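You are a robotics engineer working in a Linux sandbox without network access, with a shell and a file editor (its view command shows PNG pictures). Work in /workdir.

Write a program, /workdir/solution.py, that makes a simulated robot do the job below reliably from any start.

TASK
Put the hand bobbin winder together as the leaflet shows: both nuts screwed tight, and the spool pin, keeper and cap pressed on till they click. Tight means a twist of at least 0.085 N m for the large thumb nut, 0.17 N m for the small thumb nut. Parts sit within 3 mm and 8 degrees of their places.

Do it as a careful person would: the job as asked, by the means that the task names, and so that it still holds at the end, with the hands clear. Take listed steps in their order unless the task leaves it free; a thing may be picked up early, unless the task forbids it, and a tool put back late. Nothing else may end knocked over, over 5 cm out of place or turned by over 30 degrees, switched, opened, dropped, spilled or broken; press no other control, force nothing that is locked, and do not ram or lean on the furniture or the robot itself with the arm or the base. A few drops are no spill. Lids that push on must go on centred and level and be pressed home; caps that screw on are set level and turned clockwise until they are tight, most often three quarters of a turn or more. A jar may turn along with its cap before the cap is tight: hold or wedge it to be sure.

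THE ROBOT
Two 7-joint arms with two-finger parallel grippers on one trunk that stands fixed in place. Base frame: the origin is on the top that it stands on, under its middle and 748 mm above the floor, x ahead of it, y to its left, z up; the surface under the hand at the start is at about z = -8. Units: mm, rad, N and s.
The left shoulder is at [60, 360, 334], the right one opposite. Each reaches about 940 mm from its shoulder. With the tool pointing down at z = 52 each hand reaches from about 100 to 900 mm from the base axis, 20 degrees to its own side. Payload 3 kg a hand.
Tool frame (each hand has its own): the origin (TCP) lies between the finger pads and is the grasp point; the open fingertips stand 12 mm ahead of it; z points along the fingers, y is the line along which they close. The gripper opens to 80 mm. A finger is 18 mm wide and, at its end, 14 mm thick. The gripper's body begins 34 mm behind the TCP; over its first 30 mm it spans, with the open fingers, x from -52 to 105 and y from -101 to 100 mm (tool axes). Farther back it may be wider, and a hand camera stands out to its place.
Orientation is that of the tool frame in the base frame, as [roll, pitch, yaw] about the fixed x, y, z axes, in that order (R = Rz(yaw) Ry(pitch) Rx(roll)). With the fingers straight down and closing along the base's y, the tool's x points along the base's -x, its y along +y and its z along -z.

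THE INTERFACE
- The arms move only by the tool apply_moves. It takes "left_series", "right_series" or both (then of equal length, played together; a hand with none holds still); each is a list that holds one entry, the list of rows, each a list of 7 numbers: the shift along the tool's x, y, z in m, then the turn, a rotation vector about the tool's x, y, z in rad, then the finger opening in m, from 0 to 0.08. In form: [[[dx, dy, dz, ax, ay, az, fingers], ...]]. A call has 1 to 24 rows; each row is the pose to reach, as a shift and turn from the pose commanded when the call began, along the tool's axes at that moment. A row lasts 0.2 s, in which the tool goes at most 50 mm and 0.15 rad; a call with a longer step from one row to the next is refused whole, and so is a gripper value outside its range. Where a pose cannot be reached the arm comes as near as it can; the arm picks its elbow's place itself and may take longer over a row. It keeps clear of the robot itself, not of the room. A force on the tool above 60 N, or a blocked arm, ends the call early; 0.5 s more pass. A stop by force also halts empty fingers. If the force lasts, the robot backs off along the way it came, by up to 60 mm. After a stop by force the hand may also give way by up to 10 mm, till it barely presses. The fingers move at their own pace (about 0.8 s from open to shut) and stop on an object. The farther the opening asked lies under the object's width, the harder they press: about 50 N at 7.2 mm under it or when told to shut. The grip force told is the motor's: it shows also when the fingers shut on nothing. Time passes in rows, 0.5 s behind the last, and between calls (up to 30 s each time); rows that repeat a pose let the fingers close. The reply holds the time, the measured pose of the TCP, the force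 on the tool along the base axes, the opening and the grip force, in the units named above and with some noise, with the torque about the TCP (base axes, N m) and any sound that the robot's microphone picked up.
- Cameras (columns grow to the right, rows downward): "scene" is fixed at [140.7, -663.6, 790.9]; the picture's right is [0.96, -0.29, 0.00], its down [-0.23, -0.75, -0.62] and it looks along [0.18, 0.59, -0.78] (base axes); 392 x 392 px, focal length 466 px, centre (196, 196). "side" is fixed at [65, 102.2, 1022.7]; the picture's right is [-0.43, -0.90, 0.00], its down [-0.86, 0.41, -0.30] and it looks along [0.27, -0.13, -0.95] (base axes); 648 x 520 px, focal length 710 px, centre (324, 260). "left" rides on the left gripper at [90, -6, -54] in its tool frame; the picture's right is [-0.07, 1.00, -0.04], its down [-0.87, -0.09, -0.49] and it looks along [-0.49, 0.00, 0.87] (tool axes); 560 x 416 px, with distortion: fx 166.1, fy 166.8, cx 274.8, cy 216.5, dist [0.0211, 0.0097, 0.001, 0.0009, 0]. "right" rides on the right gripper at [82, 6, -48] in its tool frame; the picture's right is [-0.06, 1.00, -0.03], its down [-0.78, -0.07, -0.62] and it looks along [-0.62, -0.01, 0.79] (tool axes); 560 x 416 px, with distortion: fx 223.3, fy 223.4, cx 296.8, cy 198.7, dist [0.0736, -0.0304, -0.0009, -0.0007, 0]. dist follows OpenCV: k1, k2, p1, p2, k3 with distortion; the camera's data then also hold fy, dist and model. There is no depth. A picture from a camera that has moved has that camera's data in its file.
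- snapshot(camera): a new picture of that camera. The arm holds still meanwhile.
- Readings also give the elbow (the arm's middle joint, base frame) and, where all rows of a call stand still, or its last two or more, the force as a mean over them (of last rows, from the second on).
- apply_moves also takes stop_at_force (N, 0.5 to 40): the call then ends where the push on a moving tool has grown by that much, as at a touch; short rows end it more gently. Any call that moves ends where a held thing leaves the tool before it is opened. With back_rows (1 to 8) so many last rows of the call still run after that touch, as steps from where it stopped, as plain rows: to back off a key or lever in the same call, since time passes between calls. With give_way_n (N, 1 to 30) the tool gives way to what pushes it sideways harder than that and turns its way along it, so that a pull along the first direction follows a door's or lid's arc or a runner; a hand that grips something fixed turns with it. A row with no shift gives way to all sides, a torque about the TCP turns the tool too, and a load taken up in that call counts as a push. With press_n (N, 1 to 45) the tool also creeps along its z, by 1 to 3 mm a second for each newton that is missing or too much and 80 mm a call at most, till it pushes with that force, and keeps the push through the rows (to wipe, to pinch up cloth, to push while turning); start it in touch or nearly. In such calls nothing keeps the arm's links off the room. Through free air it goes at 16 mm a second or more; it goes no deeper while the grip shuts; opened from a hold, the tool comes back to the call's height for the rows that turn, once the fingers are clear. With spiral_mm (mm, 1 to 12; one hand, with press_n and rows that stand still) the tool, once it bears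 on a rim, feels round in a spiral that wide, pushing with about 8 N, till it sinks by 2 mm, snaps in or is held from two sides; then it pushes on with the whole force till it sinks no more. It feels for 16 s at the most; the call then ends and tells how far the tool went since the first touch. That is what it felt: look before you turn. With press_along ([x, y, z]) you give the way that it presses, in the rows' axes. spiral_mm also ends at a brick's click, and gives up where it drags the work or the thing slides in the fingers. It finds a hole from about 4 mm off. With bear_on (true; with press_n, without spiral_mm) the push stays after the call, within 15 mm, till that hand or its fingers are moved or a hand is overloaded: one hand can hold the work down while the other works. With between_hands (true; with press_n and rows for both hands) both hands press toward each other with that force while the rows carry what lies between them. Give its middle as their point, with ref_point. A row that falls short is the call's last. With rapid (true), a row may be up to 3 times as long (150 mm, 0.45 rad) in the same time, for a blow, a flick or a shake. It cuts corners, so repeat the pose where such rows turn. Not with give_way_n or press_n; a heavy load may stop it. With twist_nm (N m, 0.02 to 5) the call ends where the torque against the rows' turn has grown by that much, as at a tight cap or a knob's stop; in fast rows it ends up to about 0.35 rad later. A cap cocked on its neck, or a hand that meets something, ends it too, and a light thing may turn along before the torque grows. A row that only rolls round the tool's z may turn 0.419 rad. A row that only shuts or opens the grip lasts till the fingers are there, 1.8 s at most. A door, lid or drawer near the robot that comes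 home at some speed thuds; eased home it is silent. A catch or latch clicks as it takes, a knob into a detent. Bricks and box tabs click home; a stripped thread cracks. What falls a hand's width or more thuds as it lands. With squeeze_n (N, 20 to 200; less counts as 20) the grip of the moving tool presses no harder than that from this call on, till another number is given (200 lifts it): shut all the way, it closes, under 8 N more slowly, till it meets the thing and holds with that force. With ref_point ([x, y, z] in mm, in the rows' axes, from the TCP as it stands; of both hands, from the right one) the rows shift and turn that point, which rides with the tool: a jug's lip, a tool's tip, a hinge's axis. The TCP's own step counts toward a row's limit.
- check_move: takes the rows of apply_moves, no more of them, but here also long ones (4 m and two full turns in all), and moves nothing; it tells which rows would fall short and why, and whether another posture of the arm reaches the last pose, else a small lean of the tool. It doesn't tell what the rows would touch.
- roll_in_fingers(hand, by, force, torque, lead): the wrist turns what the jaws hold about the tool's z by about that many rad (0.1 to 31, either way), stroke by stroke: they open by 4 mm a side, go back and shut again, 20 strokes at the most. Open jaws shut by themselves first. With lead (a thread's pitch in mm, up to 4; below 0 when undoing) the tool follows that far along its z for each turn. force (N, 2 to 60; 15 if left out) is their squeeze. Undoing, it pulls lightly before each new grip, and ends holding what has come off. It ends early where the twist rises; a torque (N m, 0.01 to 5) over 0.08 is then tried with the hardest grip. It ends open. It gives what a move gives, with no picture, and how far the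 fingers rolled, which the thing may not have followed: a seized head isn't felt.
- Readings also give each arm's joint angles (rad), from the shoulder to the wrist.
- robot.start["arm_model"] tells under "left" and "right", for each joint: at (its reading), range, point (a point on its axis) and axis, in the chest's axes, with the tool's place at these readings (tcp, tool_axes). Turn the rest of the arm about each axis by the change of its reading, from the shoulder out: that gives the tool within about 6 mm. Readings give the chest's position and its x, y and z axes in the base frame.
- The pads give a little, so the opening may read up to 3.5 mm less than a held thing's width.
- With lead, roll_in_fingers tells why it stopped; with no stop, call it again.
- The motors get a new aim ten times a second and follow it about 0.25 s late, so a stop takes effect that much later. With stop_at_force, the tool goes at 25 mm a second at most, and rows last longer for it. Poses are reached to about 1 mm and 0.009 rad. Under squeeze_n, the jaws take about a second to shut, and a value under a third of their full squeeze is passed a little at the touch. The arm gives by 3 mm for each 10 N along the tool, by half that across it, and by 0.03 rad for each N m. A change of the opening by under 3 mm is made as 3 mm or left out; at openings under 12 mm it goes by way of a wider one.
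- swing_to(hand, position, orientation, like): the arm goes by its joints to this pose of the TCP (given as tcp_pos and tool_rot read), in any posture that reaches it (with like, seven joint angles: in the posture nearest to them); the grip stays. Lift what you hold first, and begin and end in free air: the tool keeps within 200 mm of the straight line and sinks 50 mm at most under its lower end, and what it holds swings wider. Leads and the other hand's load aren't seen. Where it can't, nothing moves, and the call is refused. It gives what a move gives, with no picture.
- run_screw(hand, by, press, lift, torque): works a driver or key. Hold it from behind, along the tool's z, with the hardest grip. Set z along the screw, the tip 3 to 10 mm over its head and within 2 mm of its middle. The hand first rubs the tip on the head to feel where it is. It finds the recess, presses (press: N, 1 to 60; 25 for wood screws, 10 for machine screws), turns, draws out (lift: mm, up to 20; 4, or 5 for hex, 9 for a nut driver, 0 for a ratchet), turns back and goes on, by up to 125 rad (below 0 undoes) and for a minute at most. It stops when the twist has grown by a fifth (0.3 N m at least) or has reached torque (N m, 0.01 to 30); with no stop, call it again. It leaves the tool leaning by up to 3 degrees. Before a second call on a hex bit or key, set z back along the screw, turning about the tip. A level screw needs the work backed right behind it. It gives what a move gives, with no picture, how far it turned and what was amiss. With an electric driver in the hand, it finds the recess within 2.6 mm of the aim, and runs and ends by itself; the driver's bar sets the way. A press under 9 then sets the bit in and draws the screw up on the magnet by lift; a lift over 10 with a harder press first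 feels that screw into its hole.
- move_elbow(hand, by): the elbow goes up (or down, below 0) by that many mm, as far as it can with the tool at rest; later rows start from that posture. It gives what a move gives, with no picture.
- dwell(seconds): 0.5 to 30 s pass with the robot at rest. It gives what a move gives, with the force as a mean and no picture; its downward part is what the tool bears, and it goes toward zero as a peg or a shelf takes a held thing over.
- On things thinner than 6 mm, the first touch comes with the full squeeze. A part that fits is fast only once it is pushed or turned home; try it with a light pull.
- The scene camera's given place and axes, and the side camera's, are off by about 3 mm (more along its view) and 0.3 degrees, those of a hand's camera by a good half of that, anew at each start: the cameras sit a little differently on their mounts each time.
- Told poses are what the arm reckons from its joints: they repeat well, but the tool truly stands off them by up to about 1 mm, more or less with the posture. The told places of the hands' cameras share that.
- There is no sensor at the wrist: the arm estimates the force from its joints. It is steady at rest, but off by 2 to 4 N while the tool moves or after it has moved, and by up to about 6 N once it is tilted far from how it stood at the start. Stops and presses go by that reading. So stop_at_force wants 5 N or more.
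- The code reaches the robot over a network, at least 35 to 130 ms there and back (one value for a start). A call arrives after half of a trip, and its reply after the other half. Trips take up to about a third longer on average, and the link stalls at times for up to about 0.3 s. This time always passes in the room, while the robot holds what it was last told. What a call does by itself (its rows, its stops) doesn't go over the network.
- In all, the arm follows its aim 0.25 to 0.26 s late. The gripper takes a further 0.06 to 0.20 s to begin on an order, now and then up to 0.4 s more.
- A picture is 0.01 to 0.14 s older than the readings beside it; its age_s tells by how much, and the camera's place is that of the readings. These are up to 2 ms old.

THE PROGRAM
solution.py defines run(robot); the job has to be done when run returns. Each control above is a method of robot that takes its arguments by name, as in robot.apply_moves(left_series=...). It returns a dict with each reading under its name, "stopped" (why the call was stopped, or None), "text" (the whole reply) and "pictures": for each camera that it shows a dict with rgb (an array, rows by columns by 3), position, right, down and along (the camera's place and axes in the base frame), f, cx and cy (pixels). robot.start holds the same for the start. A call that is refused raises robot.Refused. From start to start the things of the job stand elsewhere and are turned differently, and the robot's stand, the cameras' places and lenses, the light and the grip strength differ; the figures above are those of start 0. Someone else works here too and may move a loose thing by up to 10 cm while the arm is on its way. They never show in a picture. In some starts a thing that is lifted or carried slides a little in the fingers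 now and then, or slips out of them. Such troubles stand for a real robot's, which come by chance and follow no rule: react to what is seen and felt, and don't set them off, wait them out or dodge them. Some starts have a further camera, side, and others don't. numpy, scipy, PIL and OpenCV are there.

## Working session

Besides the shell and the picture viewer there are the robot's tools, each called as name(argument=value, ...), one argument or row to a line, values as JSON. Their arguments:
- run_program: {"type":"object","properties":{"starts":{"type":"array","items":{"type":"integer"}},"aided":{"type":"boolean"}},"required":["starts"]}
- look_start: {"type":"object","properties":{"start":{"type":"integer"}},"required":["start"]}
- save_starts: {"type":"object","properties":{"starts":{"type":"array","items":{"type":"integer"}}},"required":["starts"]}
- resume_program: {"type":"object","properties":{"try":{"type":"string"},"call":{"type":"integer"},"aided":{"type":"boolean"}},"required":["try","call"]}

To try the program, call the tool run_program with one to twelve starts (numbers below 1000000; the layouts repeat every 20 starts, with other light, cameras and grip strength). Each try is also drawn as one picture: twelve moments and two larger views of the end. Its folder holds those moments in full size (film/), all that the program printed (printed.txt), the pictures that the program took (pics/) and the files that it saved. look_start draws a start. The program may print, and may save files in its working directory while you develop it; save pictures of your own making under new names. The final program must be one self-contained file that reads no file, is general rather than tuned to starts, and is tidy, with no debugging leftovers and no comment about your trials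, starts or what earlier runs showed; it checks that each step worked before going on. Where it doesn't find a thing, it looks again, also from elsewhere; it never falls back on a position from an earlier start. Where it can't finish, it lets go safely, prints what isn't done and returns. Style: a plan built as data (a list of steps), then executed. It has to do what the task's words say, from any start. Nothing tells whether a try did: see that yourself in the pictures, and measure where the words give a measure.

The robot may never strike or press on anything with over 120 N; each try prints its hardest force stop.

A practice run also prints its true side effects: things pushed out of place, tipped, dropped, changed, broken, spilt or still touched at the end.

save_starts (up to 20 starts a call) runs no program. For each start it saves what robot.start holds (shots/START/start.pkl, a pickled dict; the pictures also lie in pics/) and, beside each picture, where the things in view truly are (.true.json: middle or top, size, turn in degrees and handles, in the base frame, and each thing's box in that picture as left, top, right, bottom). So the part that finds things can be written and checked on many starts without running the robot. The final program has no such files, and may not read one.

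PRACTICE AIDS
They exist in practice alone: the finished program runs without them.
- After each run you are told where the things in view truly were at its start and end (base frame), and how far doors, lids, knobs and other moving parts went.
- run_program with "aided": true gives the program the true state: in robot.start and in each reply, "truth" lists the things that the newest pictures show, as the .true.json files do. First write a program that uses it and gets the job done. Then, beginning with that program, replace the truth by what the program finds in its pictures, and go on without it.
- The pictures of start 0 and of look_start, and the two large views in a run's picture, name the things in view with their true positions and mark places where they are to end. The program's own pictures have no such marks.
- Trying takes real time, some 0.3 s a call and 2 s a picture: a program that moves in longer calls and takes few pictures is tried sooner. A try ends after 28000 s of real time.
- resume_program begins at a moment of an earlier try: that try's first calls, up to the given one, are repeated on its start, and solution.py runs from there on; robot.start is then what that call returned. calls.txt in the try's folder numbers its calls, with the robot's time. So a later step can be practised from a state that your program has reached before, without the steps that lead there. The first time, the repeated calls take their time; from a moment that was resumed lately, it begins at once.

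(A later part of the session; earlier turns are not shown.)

```bash
cd /workdir && wc -l src/*.py && ls runs | tail -30
```

```text
  158 src/a_kit.py
  200 src/b_vision.py
   72 src/c_search.py
  216 src/d_scene.py
  259 src/e_hand.py
  148 src/f_plan.py
  467 src/g_job.py
   46 src/h_run.py
 1566 total
024_start52
024_start53
024_start54
024_start55
024_start56
024_start57
024_start58
024_start59
024_start68
024_start69
025_start57
026_start57
027_start57
028_start53
029_start72
029_start73
029_start74
029_start75
029_start76
029_start77
029_start88
029_start89
030_start100
030_start101
030_start102
030_start103
030_start106
030_start107
030_start110
030_start111
```

```bash
cd /workdir && cat src/a_kit.py src/b_vision.py
```

```text
"""Puts the hand bobbin winder together. Units: mm, rad, N, s."""
import re
from contextlib import suppress
from dataclasses import dataclass, replace
from itertools import islice, product

import cv2
import numpy as np
from scipy.optimize import least_squares
from scipy.spatial.transform import Rotation

# --------------------------------------------------------------------------- the kit
# Shapes are stacks of upright cylinders (radius, bottom, top) at nominal size; one of no
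# height is a ring drawn on a face, such as the mouth of a bore. The scale is measured.

PROFILES = {
    "crank wheel": [(54.6, 1, 11.8), (13, 11.8, 30), (4.2, 30, 30), (50.9, 11.8, 11.8)],
    "large thumb nut": [(14.65, 2.5, 14), (4.2, 14, 14)],
    "drive spindle": [(3, 0, 15.3), (13, 15.3, 24.6), (9, 24.6, 45.7), (3, 45.7, 66)],
    "long-arm bobbin": [(12.4, 0.2, 1.2), (11.6, 1.2, 10.2), (12.4, 10.2, 11.2), (4.1, 11.2, 11.2)],
    "bobbin keeper": [(3.1, 0.8, 0.8), (8, 0.8, 14.3)],
    "tension disc": [(17, 1, 4.9), (4.2, 4.9, 4.9)],
    "tension spring": [(7.2, 1.5, 15.6), (5.6, 15.6, 15.6)],
    "small thumb nut": [(12.55, 4, 14), (3.2, 14, 14)],
    "spool pin": [(3.9, 0, 13), (18.7, 13, 22.7), (3, 22.7, 98.5)],
    "large spool": [(20, 0.5, 62), (3.9, 62, 62)],
    "spool cap": [(16, 1.5, 3), (8.9, 3, 17), (3.1, 17, 17)],
    "holder": [(11, 0.5, 18.5), (4, 18.5, 18.5)],
}
HEIGHT = {name: max(top for _, _, top in rows) for name, rows in PROFILES.items()}
RADIUS = {name: max(r for r, _, _ in rows) for name, rows in PROFILES.items()}
SHAFTS = ("drive spindle", "spool pin")
LONG = (*SHAFTS, "large spool")  # long enough for two hands
# How far the axis of a part that can lie on its side then dips toward its top.
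DIP = {"spool pin": 0.205, "drive spindle": 0.19, "spool cap": 0.47, "large spool": 0.0, "bobbin keeper": 0.0,
       "tension spring": 0.0, "long-arm bobbin": 0.0, "large thumb nut": 0.0, "small thumb nut": 0.0}

# Tints are (log red/green, log blue/green, log brightness), as mean and spread, once the
# camera is balanced on the base plate. A face is the radius and height of what shows from above.
PLATE_COLOUR = (170, 165, 140)
BOARD_SPREAD = 0.1, 0.12, 0.45
PAPER_TINT = (0.0, -0.05, 5.15), (0.06, 0.06, 0.45)
LOOKS = {
    "crank wheel": ((51, 12), (0.85, -0.1, 4.4), (0.3, 0.45, 0.5)),
    "long-arm bobbin": ((12, 11), (-0.63, 0.49, 4.6), (0.3, 0.2, 0.5)),
    "spool cap": ((16, 6), (-0.85, 0.02, 4.4), (0.3, 0.2, 0.5)),
    "bobbin keeper": ((8, 14), (0.59, -0.9, 4.65), (0.2, 0.7, 0.5)),
    "small thumb nut": ((12.5, 14), (0.21, -1.1, 4.5), (0.13, 0.45, 0.5)),
    "large spool": ((20, 62), (0.0, -0.08, 5.4), (0.07, 0.08, 0.4)),
    "tension disc": ((17, 5), (-0.02, -0.03, 5.05), (0.07, 0.07, 0.45)),
    "large thumb nut": ((14.5, 14), (-0.03, 0.0, 4.15), (0.08, 0.08, 0.4)),
    "spool pin": ((18, 22), (-0.03, -0.01, 4.1), (0.1, 0.1, 1.2)),
    "drive spindle": ((10, 42), (-0.02, -0.02, 4.5), (0.08, 0.08, 0.7)),
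    "tension spring": ((7.5, 13), (-0.05, -0.02, 4.4), (0.1, 0.1, 0.9)),
    "holder": ((11, 18), (0.18, -0.35, 5.0), (0.1, 0.2, 0.4)),
}

# The base, in its own frame: x along it toward the wheel, z up from the board.
PLATE_HALF, PLATE_CORNER, PLATE_TOP = (119.7, 65.8), 14.5, 21.0
POSTS = {
    "axle": ((50.0, 4.1), [(11.85, PLATE_TOP, 34.6), (3.9, 34.6, 77.0)]),
    "bush": ((-12.15, -24.95), [(8.65, PLATE_TOP, 35.6), (3.85, 35.6, 35.6)]),
    "stud": ((-80.0, -33.85), [(8.85, PLATE_TOP, 34.6), (2.9, 34.6, 72.7)]),
    "socket": ((-85.0, 34.05), [(10.75, PLATE_TOP, 34.8), (3.95, 34.8, 34.8)]),
}
CRANK_ARM, CRANK_RADIUS, CRANK_TOP = 43.0, 6.5, 37.0
BOARD_THICKNESS, PEG_HEIGHT = 10.0, 12.0
LEAFLET_HALF, LEAFLET_HEIGHT, LEAFLET_LEAN = 210.0, 268.0, 0.48

UP = np.array([0.0, 0.0, 1.0])


class Trouble(Exception):
    """A step did not go as it should."""


def unit(v):
    return v / np.maximum(np.linalg.norm(v, axis=-1, keepdims=True), 1e-9)


def turn(vector):
    return Rotation.from_rotvec(vector).as_matrix()


def wrap(angle):
    return (angle + np.pi) % (2 * np.pi) - np.pi


def lattice(*axes):
    return np.stack(np.meshgrid(*axes, indexing="ij"), -1).reshape(-1, len(axes))


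def stack(profile, x=0.0, y=0.0, z=0.0):
    """Rows (x, y, radius, bottom, top) of a profile that stands at x, y, z."""
    return np.array([(x, y, r, z + low, z + high) for r, low, high in profile], float)


def outer_radius(name, low, high):
    """A part's largest radius between two heights."""
    return max(r for r, bottom, top in PROFILES[name] if bottom < high and top > low)


@dataclass(eq=False)
class Body:
    """A shape at a pose: its foot's place, its axes and its scale."""
    name: str
    pos: np.ndarray
    rot: np.ndarray
    scale: float
    rows: np.ndarray = None

    def __post_init__(self):
        self.pos = np.array(self.pos, float)
        if self.rows is None:
            self.rows = stack(PROFILES[self.name])

    def world(self, points):
        return self.scale * np.asarray(points, float) @ self.rot.T + self.pos

    def local(self, points):
        return (np.asarray(points, float) - self.pos) @ self.rot / self.scale

    def flat(self, places):
        """Places on the work top in the frame of an upright body."""
        return (places[..., :2] - self.pos[:2]) @ self.rot[:2, :2] / self.scale

    def at(self, height):
        return self.world([0, 0, height])

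    @property
    def axis(self):
        return self.rot[:, 2]

    @property
    def middle(self):
        return self.at(HEIGHT[self.name] / 2)

    @property
    def top(self):
        return self.at(HEIGHT[self.name])

    @property
    def lying(self):
        return self.lean > 0.8

    @property
    def lean(self):
        return np.arccos(np.clip(self.axis[2], -1, 1))

    def moved(self, pos, rot):
        """The body, given in a frame at that pose, in the frame's parent."""
        return replace(self, pos=pos + rot @ self.pos, rot=rot @ self.rot)

    def seen_from(self, pos, rot):
        return self.moved(-pos @ rot, rot.T)



# --------------------------------------------------------------------------- pictures

def hand_boxes(opening):
    """Boxes (low corner, high corner) round the palm and the fingers, in the tool frame."""
    boxes = [([-33, -102, -110], [33, 102, -34])]
    for half, inner, outer, back, front in ((9, 0, 15, -6, 12), (10.5, 3, 22, -20, -6), (11.5, 8, 29, -34, -20)):
        for side in (1, -1):
            low, high = sorted((side * (opening / 2 + inner), side * (opening / 2 + outer)))
            boxes.append(([-half, low, back], [half, high, front]))
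    return np.array(boxes, float)


class View:
    """A hand camera's picture, with the camera's and the hand's pose."""

    def __init__(self, picture, tcp, tool, opening, mount_error, gain=1.0, load=None):
        self.rgb = picture["rgb"]
        self.image = (self.rgb * gain).astype(np.float32)
        self.focal = np.array([picture["f"], picture.get("fy", picture["f"])])
        self.centre = np.array([picture["cx"], picture["cy"]])
        self.dist = np.array(picture.get("dist", np.zeros(5)), float)
        self.tcp, self.tool, self.opening, self.load = tcp, tool, opening, load
        u, _, vt = np.linalg.svd(np.array([picture[k] for k in ("right", "down", "along")]).T)
        self.told = np.array(picture["position"], float), u @ vt
        self.correct(mount_error)

    def correct(self, mount_error):
        """The error is a shift in the tool frame and a turn in hundredths of a radian."""
        self.pos = self.told[0] + self.tool @ mount_error[:3]
        self.axes = self.told[1] @ turn(mount_error[3:] / 100)

    def project(self, points):
        d = (points - self.pos) @ self.axes
        depth = np.maximum(d[..., 2], 1e-3)
        x, y = d[..., 0] / depth, d[..., 1] / depth
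        k1, k2, p1, p2, k3 = self.dist
        r2 = np.minimum(x * x + y * y, 3.5)
        k = 1 + r2 * (k1 + r2 * (k2 + r2 * k3))
        bent = [x * k + 2 * p1 * x * y + p2 * (r2 + 2 * x * x),
                y * k + 2 * p2 * x * y + p1 * (r2 + 2 * y * y)]
        return np.clip(np.stack(bent, -1) * self.focal + self.centre, -1e4, 1e4)

    def sample(self, pixels, image=None, how=cv2.INTER_LINEAR):
        pixels = pixels.astype(np.float32)
        return cv2.remap(self.image if image is None else image, pixels[..., 0], pixels[..., 1],
                         how, borderMode=cv2.BORDER_REPLICATE)

    def sees(self, points):
        """Which points lie in the picture and are not hidden by the hand."""
        pixels = self.project(points)
        size = np.array(self.rgb.shape[1::-1])
        seen = ((pixels > 3) & (pixels < size - 4)).all(-1)
        seen &= unit(points - self.pos) @ self.axes[:, 2] > 0.48
        eye = (self.pos - self.tcp) @ self.tool
        rays = (points - self.pos) @ self.tool + 1e-9
        for low, high in hand_boxes(self.opening):
            a, b = (low - 1.3 - eye) / rays, (high + 1.3 - eye) / rays
            enter, leave = np.minimum(a, b).max(-1), np.maximum(a, b).min(-1)
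            seen &= ~((enter < leave) & (enter < 1) & (leave > 0))
        return seen


def hidden(eye, points, rows):
    """Which points the cylinders hide from the eye; all in the cylinders' frame."""
    ray = eye - points + 1e-9
    covered = np.zeros(len(points), bool)
    a = (ray[:, :2] ** 2).sum(1)
    for x, y, r, low, high in rows[rows[:, 4] > rows[:, 3]]:
        off = points[:, :2] - (x, y)
        b = (off * ray[:, :2]).sum(1)
        root = np.sqrt(np.maximum(b * b - a * ((off ** 2).sum(1) - (r - 0.15) ** 2), 0))
        u, w = (low + 0.05 - points[:, 2]) / ray[:, 2], (high - 0.05 - points[:, 2]) / ray[:, 2]
        enter = np.maximum((-b - root) / a, np.minimum(u, w))
        leave = np.minimum((-b + root) / a, np.maximum(u, w))
        covered |= (enter < leave) & (leave > 0) & (enter < 1)
    return covered


def plate_rim(step=4.0):
    """Points and tangents round the top of the base plate."""
    half = np.array(PLATE_HALF)
    points, tangents = [], []
    for quarter in range(4):
        out = np.round([np.cos(quarter * np.pi / 2), np.sin(quarter * np.pi / 2)])
        along = np.array([-out[1], out[0]])
        reach = abs(along @ half) - PLATE_CORNER
        for t in np.arange(-reach, reach, step):
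            points.append([*(out * half + t * along), PLATE_TOP])
            tangents.append([*along, 0])
        for angle in (quarter + np.linspace(0.1, 0.9, 5)) * np.pi / 2:
            out = np.array([np.cos(angle), np.sin(angle)])
            points.append([*(np.sign(out) * (half - PLATE_CORNER) + PLATE_CORNER * out), PLATE_TOP])
            tangents.append([-out[1], out[0], 0])
    return np.array(points), np.array(tangents)


PLATE_RIM = plate_rim()


def outline(body, view, others=()):
    """Points and tangents, in the body's frame, of those of its edges that the view shows."""
    eye = body.local(view.pos)
    points, tangents = ([PLATE_RIM[0]], [PLATE_RIM[1]]) if body.name == "base" else ([], [])
    for x, y, r, low, high in body.rows:
        distance = np.linalg.norm(eye - (x, y, high))
        step = 2.5 * distance / view.focal[0]
        angle = np.linspace(0, 2 * np.pi, int(np.clip(2 * np.pi * r / step, 8, 90)), endpoint=False)
        for z in {low, high}:
            points.append(np.c_[x + r * np.cos(angle), y + r * np.sin(angle), np.full_like(angle, z)])
            tangents.append(np.c_[-np.sin(angle), np.cos(angle), np.zeros_like(angle)])
        aside = np.hypot(eye[0] - x, eye[1] - y)
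        count = int((high - low) / step * aside / distance)
        if aside > r and count:
            z = low + (np.arange(count) + 0.5) / count * (high - low)
            for side in (1, -1):
                a = np.arctan2(eye[1] - y, eye[0] - x) + side * np.arccos(r / aside)
                points.append(np.c_[np.tile([x + r * np.cos(a), y + r * np.sin(a)], (count, 1)), z])
                tangents.append(np.tile(UP, (count, 1)))
    points, tangents = np.vstack(points), np.vstack(tangents)
    placed = body.world(points)
    seen = view.sees(placed) & ~hidden(eye, points, body.rows)
    for other in [*others, view.load] if view.load and view.load.name != body.name else others:
        seen &= ~hidden(other.local(view.pos), other.local(placed), other.rows)
    return points[seen], tangents[seen]


def edge_normals(body, view, points, tangents):
    pixels = view.project(body.world(points))
    along = unit(view.project(body.world(points + 0.2 * tangents)) - pixels)
    return pixels, np.c_[-along[:, 1], along[:, 0]]


def find_edges(view, pixels, normals, reach):
    """For each pixel, how far along its normal the picture has an edge, and how clear it is."""
    steps = np.arange(-reach - 1.5, reach + 1.51, 0.5)
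    line = pixels[:, None] + steps[None, :, None] * normals[:, None]
    along = (normals[:, ::-1] * (1, -1))[:, None]
    colour = sum(view.sample(line + k * along, how=cv2.INTER_CUBIC) for k in (-1, 0, 1)) / 3
    slope = np.linalg.norm(colour[:, 2:] - colour[:, :-2], axis=-1)
    slope /= colour.mean((1, 2))[:, None] + 40
    before, here, after, steps = slope[:, :-2], slope[:, 1:-1], slope[:, 2:], steps[2:-2]
    merit = ((here >= before) & (here > after)) * np.sqrt(here) * np.exp(-0.72 * (steps / reach) ** 2)
    best = np.arange(len(pixels)), merit.argmax(1)
    bend = np.minimum(before[best] - 2 * here[best] + after[best], -1e-9)
    offset = steps[best[1]] + np.clip(0.25 * (before[best] - after[best]) / bend, -0.25, 0.25)
    return offset, np.clip((here[best] - 0.025) / 0.09, 0, 1) * (merit[best] > 0)


def shifted(body, change):
    """The body after a shift, a turn about its middle (rad / 100) and a growth (percent)."""
    middle = np.array([0, 0, (body.rows[:, 3].min() + body.rows[:, 4].max()) / 2])
    rot = turn(change[3:6] / 100) @ body.rot
    pos = body.world(middle) + change[:3] - body.scale * rot @ middle
    return replace(body, pos=pos, rot=rot, scale=body.scale * (1 + change[6] / 100))


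def fit(body, views, shift, lean=(0, 0, 0), growth=0, reaches=(4, 2.5, 1.5), others=(), mount=None):
    """Moves the body till its outline lies on the pictures' edges.

    shift (mm), lean (rad) and growth (percent) tell how far it may be off. A camera's mount
    error, if given, is refined in place. Returns the body and the share of its outline found.
    """
    spread = np.r_[shift, 100 * np.array(lean), growth, [3, 3, 3, 0.4, 0.4, 0.4]]
    spread[7:] *= mount is not None
    free = spread > 0
    change = np.r_[np.zeros(7), np.zeros(6) if mount is None else mount]

    def adopt(values):
        change[free] = values
        if mount is not None:
            mount[:] = change[7:]
            for view in views:
                view.correct(mount)
        return shifted(body, change)

    def misfit(values):
        moved = adopt(values)
        gaps = np.concatenate([((view.project(moved.world(points)) - found) * normals).sum(1) * clear
                               for view, points, found, normals, clear in matches])
        softened = np.sign(gaps) * softness * np.sqrt(np.log1p((gaps / softness) ** 2))
        return np.r_[softened, 0.7 * values / spread[free]]

    moved = adopt(change[free])
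    for reach in reaches:
        matches, softness = [], reach / 4
        for view in views:
            points, tangents = outline(moved, view, others)
            if len(points):
                pixels, normals = edge_normals(moved, view, points, tangents)
                offset, clear = find_edges(view, pixels, normals, reach)
                matches.append((view, points, pixels + offset[:, None] * normals, normals, clear))
        if not matches:
            return moved, 0.0
        moved = adopt(least_squares(misfit, change[free], method="lm", diff_step=None,
                                    max_nfev=6 * (free.sum() + 1)).x)
    found = [clear * (abs(((view.project(moved.world(points)) - found) * normals).sum(1)) < 0.8)
             for view, points, found, normals, clear in matches]
    return moved, float(np.concatenate(found).mean())
```

```bash
cd /workdir && cat src/c_search.py src/d_scene.py
```

```text
# --------------------------------------------------------------------------- searching

def likeness(tints, mean, spread):
    """From 0 to 1. It counts little if a strong colour comes out stronger still."""
    off = (tints - mean) / spread
    off = np.where((np.abs(mean) > (0.4, 0.4, np.inf)) & (off * mean > 0), off / 4, off)
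    return np.exp(-0.5 * (off ** 2).sum(-1)).astype(np.float32)


def tint(rgb):
    red, green, blue = np.moveaxis(np.log(rgb + 8), -1, 0)
    return np.stack([red - green, blue - green, (red + green + blue) / 3], -1)


class Chart:
    """Several views merged into a map of the work top, as seen from straight above."""
    PITCH = 2.0

    def __init__(self, views, low=(130, -620), high=(700, 620)):
        self.views = views
        self.grid = np.stack(np.meshgrid(*map(np.arange, low, high, [self.PITCH] * 2), indexing="ij"), -1)
        coarse = np.pad(self.grid[2::4, 2::4], ((0, 0), (0, 0), (0, 1)), constant_values=15)
        seen = sum(view.sees(coarse) for view in views).astype(np.uint8)
        seen = cv2.erode(cv2.dilate(seen, None, iterations=2), None, iterations=4)
        self.covered = cv2.resize(seen, self.grid.shape[1::-1]) >= 2

    def tints(self, height):
        """The map on which things at that height are sharp. Steep views count the most."""
        points = np.dstack([self.grid, np.broadcast_to(height, self.grid.shape[:2])])
        coarse = points[2::4, 2::4]
        total, weights = 0.0, 1e-9
        for view in self.views:
            weight = cv2.erode(view.sees(coarse) * unit(view.pos - coarse)[..., 2] ** 8, None)
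            weight = cv2.resize(weight, points.shape[1::-1])[..., None]
            total, weights = total + weight * tint(view.sample(view.project(points))), weights + weight
        return total / weights

    def matches(self, values, shape, headings=(0.0,), count=1, allowed=True):
        """Where a flat shape stands out best on a map: a list of (contrast, place, heading).

        shape(u, v) tells which points lie inside, with u along its heading.
        """
        x, y = np.mgrid[-120:121, -120:121] * self.PITCH
        contrasts = []
        for heading in headings:
            cos, sin = np.cos(heading), np.sin(heading)
            inside = shape(x * cos + y * sin, y * cos - x * sin).astype(np.float32)
            around = cv2.dilate(inside, cv2.getStructuringElement(cv2.MORPH_ELLIPSE, (9, 9))) - inside
            cut = np.argwhere(around + around[::-1, ::-1]).min()
            kernel = (inside / inside.sum() - around / around.sum())[cut:-cut, cut:-cut]
            contrasts.append(cv2.filter2D(values.astype(np.float32), -1, kernel))
        best, which = np.max(contrasts, 0), np.argmax(contrasts, 0)
        peaks = np.argwhere((best >= cv2.dilate(best, np.ones((13, 13)))) & allowed)
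        peaks = peaks[np.argsort(-best[tuple(peaks.T)])[:count]]
        return [(best[i, j], self.grid[i, j], headings[which[i, j]]) for i, j in peaks]


def find_base(views):
    """The base, as the bright plate whose rim and posts fit best; None if it isn't in view."""
    chart = Chart(views, (130, -400), (620, 400))
    brightness = chart.tints(PLATE_TOP)[..., 2]
    brightness[brightness < 1] = np.median(brightness[brightness >= 1])
    rows = np.vstack([stack(profile, *place) for place, profile in POSTS.values()])
    spots = chart.matches(brightness, lambda u, v: (abs(u) < PLATE_HALF[0]) & (abs(v) < PLATE_HALF[1]),
                          np.arange(0, np.pi, 0.07), count=2)
    fits = [fit(Body("base", [*place, 0], turn([0, 0, heading + flip]), 0.97, rows), views,
                (8, 8, 12), (0, 0, 0.1), 4, (10, 6, 4, 2.5, 1.5))
            for _, place, heading in spots for flip in (0, np.pi)]
    base, share = max(fits, key=lambda result: result[1])
    return base if share > 0.5 else None


# --------------------------------------------------------------------------- the work place

def skin(body, spacing=5.0):
    """Points on the tops and sides of a body's cylinders."""
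    points = []
    for x, y, r, low, high in body.rows[body.rows[:, 4] > body.rows[:, 3]]:
        rings = [(r, z) for z in np.arange(high, low, -2 * spacing)]
        for radius, z in rings + [(inner, high) for inner in np.arange(r - 2 * spacing, 0, -2 * spacing)]:
            angle = np.linspace(0, 2 * np.pi, int(2 * np.pi * radius / spacing) + 4, endpoint=False)
            points.append(np.c_[x + radius * np.cos(angle), y + radius * np.sin(angle), np.full_like(angle, z)])
    return body.world(np.vstack(points))


def crank(angles):
    """Rows for the wheel's handle at these angles."""
    return np.array([(CRANK_ARM * np.cos(a), CRANK_ARM * np.sin(a), CRANK_RADIUS, 12, CRANK_TOP) for a in angles])


ROBOT = Body("robot", np.zeros(3), np.eye(3), 1.0,
             np.array([(60, 360, 108, 0, 330), (60, -360, 108, 0, 330), (0, 0, 90, 0, 330)], float))
ROBOT_SKIN = skin(ROBOT, 15)


class Scene:
    """What is known of the board, the leaflet, the base and the things round it."""

    def __init__(self, base, views):
        self.base, self.level, self.scale = base, base.pos[2], base.scale
        self.loose, self.fixtures, self.mounted, self.shunned = [], [], [], []
        chart = Chart(views)
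        tints = chart.tints(self.level)
        ring = abs((abs(base.flat(chart.grid)) - PLATE_HALF).max(-1) - 28) < 12
        green = likeness(cv2.blur(tints, (3, 3)), np.median(tints[ring], 0), BOARD_SPREAD) > 0.15
        green = cv2.morphologyEx(green.astype(np.uint8), cv2.MORPH_OPEN, np.ones((5, 5)))
        rims = cv2.findContours(green, cv2.RETR_EXTERNAL, cv2.CHAIN_APPROX_NONE)[0]
        if not rims:
            raise Trouble("the board was not found")
        rim = max(rims, key=cv2.contourArea)[:, 0]
        middle, size, degrees = cv2.minAreaRect(chart.grid[rim[:, 1], rim[:, 0]].astype(np.float32))
        self.board = Body("board", [*middle, self.level], turn([0, 0, np.radians(degrees)]), 1.0, ())
        self.board_half = np.array(size) / 2 + 4.5
        self.leaflet = self.find_leaflet(chart)

    def find_leaflet(self, chart):
        """A frame at the middle of the leaflet's lower edge, with y away from the robot."""
        table = self.level - BOARD_THICKNESS
        paper = cv2.morphologyEx(likeness(chart.tints(table + 5), *PAPER_TINT), cv2.MORPH_CLOSE, np.ones((5, 5)))
        beyond = ~self.on_board(chart.grid) & self.on_board(chart.grid - (220, 0))
        strips = chart.matches(paper, lambda u, v: (abs(u) < LEAFLET_HALF) & (abs(v) < 12),
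                               np.arange(-0.3, 0.31, 0.02) - np.pi / 2, 3, beyond)
        _, place, heading = min((strip for strip in strips if strip[0] >= 0.75 * strips[0][0]),
                                key=lambda strip: np.linalg.norm(strip[1] - self.board.pos[:2]))
        rot = turn([0, 0, heading])
        return Body("leaflet", [*place, table] - 12 * rot[:, 1], rot, 1.0, ())

    def on_board(self, places):
        return (abs(self.board.flat(places)) < self.board_half).all(-1)

    def ground(self, places):
        """The height of the table, the board or the base plate at these places."""
        on_plate = (abs(self.base.flat(places)) < PLATE_HALF).all(-1)
        return self.level + self.scale * np.where(on_plate, PLATE_TOP, -BOARD_THICKNESS * ~self.on_board(places))

    def levels(self, place):
        """The heights that a thing may stand at: near an edge there are two."""
        return set(self.ground(place[:2] + lattice((-7, 7), (-7, 7))))

    def posts(self, without=None):
        return [replace(self.base, name=name, pos=self.base.world([*place, 0]), rows=stack(profile))
                for name, (place, profile) in POSTS.items() if name != without]

    def seat(self, step):
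        """The step's part as it sits when it is home."""
        return Body(step.part, self.base.world([*POSTS[step.post][0], step.seat]), np.eye(3), self.scale)

    def assembly(self, without=None):
        return [self.seat(step) for step in self.mounted if step is not without]

    def vacant(self, places, others):
        """Which places are not taken by the robot, the leaflet, the posts or the other things."""
        behind = self.leaflet.flat(places)
        free = (abs(behind[..., 0]) > LEAFLET_HALF + 0.25 * behind[..., 1]) | (behind[..., 1] < 0)
        for x, y, r, _, _ in ROBOT.rows:
            free &= (abs(places - (x, y)) > r + 15).any(-1)
        for other in others + self.posts() + self.assembly():
            for _, _, r, low, high in other.rows[~other.rows[:, :2].any(1)]:
                for z in np.arange(low, high, 8) if other.lying else [low]:
                    free &= np.linalg.norm(places - other.at(z)[:2], axis=-1) > r + 6
        return free

    def guesses(self, name, chart, allowed, lying):
        """Poses at which the map shows the thing's colour and shape, each with its contrast."""
        (radius, face), *look = LOOKS[name]
        scale, ground, half = self.scale, self.ground(chart.grid), HEIGHT[name] / 2
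        if not lying:
            for stand in (0, PEG_HEIGHT) if name == "tension disc" else (0,):
                values = likeness(chart.tints(ground + (stand + face) * scale), *look)
                for contrast, place, _ in chart.matches(values, lambda u, v: np.hypot(u, v) < radius * scale,
                                                        count=3, allowed=allowed):
                    for level in self.levels(place):
                        yield contrast, Body(name, [*place, level + stand * scale], np.eye(3), scale)
            return

        def side(u, v):
            return np.any([(abs(v) < r * scale) & (abs(u / scale + half - (low + high) / 2) < (high - low) / 2)
                           for r, low, high in PROFILES[name]], 0)

        dip = DIP[name]
        rise = scale * max(r * np.cos(dip) + (high - half) * np.sin(dip) for r, _, high in PROFILES[name])
        values = likeness(chart.tints(ground + rise), *look)
        for contrast, place, heading in chart.matches(values, side, np.arange(0, 2 * np.pi, 0.13), 3, allowed):
            for flip in (0, np.pi):
                rot = turn([0, 0, heading + flip]) @ turn([0, np.pi / 2 + dip, 0])
                middle = np.array([*place, self.ground(place) + rise])
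                yield contrast, Body(name, middle - half * scale * rot[:, 2], rot, scale)

    def measure(self, body, views, others):
        """Fits a loose thing to the nearest views that show it."""
        views = sorted((view for view in views if view.sees(np.array([body.middle, body.top])).any()),
                       key=lambda view: np.linalg.norm(view.pos - body.middle))[:4]
        others = others + self.assembly()
        if body.lean > 0.05:
            return fit(body, views, (3, 3, 5), (0.1, 0.1, 0.1), reaches=(7, 5, 3, 2, 1.5), others=others)
        reaches = (9, 6, 4, 2.5, 1.5) if RADIUS[body.name] > 19 else (4, 2.5, 1.5)
        return fit(body, views, (3, 3, 4 if body.name in SHAFTS else 0.6), reaches=reaches, others=others)

    def measure_closely(self, body, views, others):
        """Fits a thing from several guesses round its place; a flat one also as leaning on something."""
        def best(guesses):
            return max((self.measure(guess, views, others) for guess in guesses), key=lambda result: result[1])

        if body.lying:
            return self.measure(body, views, others)
        found, share = best([body] + [replace(body, pos=[*body.pos[:2] + offset, level])
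                                      for offset in lattice((-2.5, 2.5), (-2.5, 2.5))
                                      for level in self.levels(body.pos) | {body.pos[2]}])
        if share < 0.6 and HEIGHT[body.name] < RADIUS[body.name] + 2:
            leaning = best(shifted(body, np.array([0, 0, 0.25 * RADIUS[body.name], 25 * np.cos(a), 25 * np.sin(a), 0, 0]))
                           for a in np.arange(0, 6, np.pi / 3))
            if leaning[1] > max(share + 0.15, 0.55):
                return leaning
        return found, share

    def find(self, name, chart, others):
        """The thing of that name which the chart shows apart from the others, or None."""
        taken = others if name == "tension disc" else others + self.fixtures
        allowed = self.vacant(chart.grid, taken) & chart.covered
        best, merit = None, 0.04
        for lying in (False, True) if name in DIP else (False,):
            for contrast, guess in self.guesses(name, chart, allowed, lying):
                contrast *= 1.0 if lying == (name == "spool pin") else 0.75
                if contrast > merit:
                    body, share = self.measure(guess, chart.views, others)
                    plain = share > 0.72 or share > 0.45 and contrast * share > 0.14
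                    if plain and contrast * share > merit and self.vacant(body.middle[:2], taken):
                        best, merit = body, contrast * share
        if best and name == "crank wheel":
            handles = crank(np.arange(0, 2 * np.pi, 0.07))
            cells = np.round((best.world(handles[:, [0, 1, 4]])[:, :2] - chart.grid[0, 0]) / chart.PITCH)
            cells = np.clip(cells.astype(int), 0, np.array(allowed.shape) - 1)
            red = cv2.blur(chart.tints(best.at(CRANK_TOP - 20)[2]) @ (1, 0, 1), (4, 4))
            best.rows = np.vstack([best.rows, handles[red[tuple(cells.T)].argmin()]])
        return best

    def take_stock(self, views, names):
        """Finds these things in views of the whole work top; those still at their places are kept."""
        chart, names = Chart(views), sorted(names, key=list(LOOKS).index)
        self.loose = [body for body in self.loose if self.measure(body, views, [])[1] > 0.5]
        for name in names:
            missing = names.count(name) > sum(body.name == name for body in self.loose)
            body = missing and self.find(name, chart, self.loose)
            if body:
                self.loose.append(body)

    def note_fixtures(self):
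        """The empty holders and the pegs under the discs belong to the board."""
        self.fixtures = [Body("holder", [*body.pos[:2], self.level], np.eye(3), self.scale) for body in self.loose
                         if body.name == "holder" or body.name == "tension disc" and body.pos[2] > self.level + 5]
        self.loose = [body for body in self.loose if body.name != "holder"]

    def follow(self, body, views, reach):
        """Finds a known thing again near its last place. Returns it, or None if it is gone."""
        others = [other for other in self.loose if other is not body]
        found, share = self.measure_closely(body, views, others)
        if share < 0.55 or body.name == "crank wheel":
            reach += max(RADIUS[body.name], HEIGHT[body.name] / 2)
            chart = Chart(views, body.middle[:2] - reach, body.middle[:2] + reach)
            found = self.find(body.name, chart, others) or (found if share > 0.55 else None)
        self.loose = others + [found] * bool(found)
        return found

    def follow_neighbours(self, part, views):
        """Updates the things round a part; one that the views don't show stays where it was."""
        for body in list(self.loose):
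            near = body is not part and np.linalg.norm(body.middle - part.middle) < 170
            if near and sum(view.sees(body.middle) for view in views) > 1:
                if self.measure(body, views, [part])[1] < 0.3 and not self.follow(body, views, 110):
                    self.loose.append(body)

    def obstacles(self, without=None, post=None):
        """Points on all that a hand could hit, but for one loose thing or what is on one post."""
        bodies = [body for body in self.loose if body is not without]
        bodies += self.fixtures + self.posts(without=post)
        for step in self.mounted:
            if step.post != post:
                bodies.append(self.seat(step))
                if step.part == "crank wheel":
                    bodies.append(replace(bodies[-1], rows=crank(np.arange(0, 2 * np.pi, 0.26))))
        plate = lattice(*[np.linspace(-half, half, int(half / 5)) for half in PLATE_HALF], [PLATE_TOP])
        sheet = lattice(np.linspace(-LEAFLET_HALF, LEAFLET_HALF, 29), np.arange(0, 200, 14.0),
                        np.linspace(0, LEAFLET_HEIGHT, 21))
        sheet = sheet[(sheet[:, 1] == 0) | (abs(sheet[:, 0]) == LEAFLET_HALF)]
        sheet[:, 1] += sheet[:, 2] * np.tan(LEAFLET_LEAN)
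        return np.vstack([*map(skin, bodies), self.base.world(plate), self.leaflet.world(sheet[sheet[:, 1] < 200])])
```

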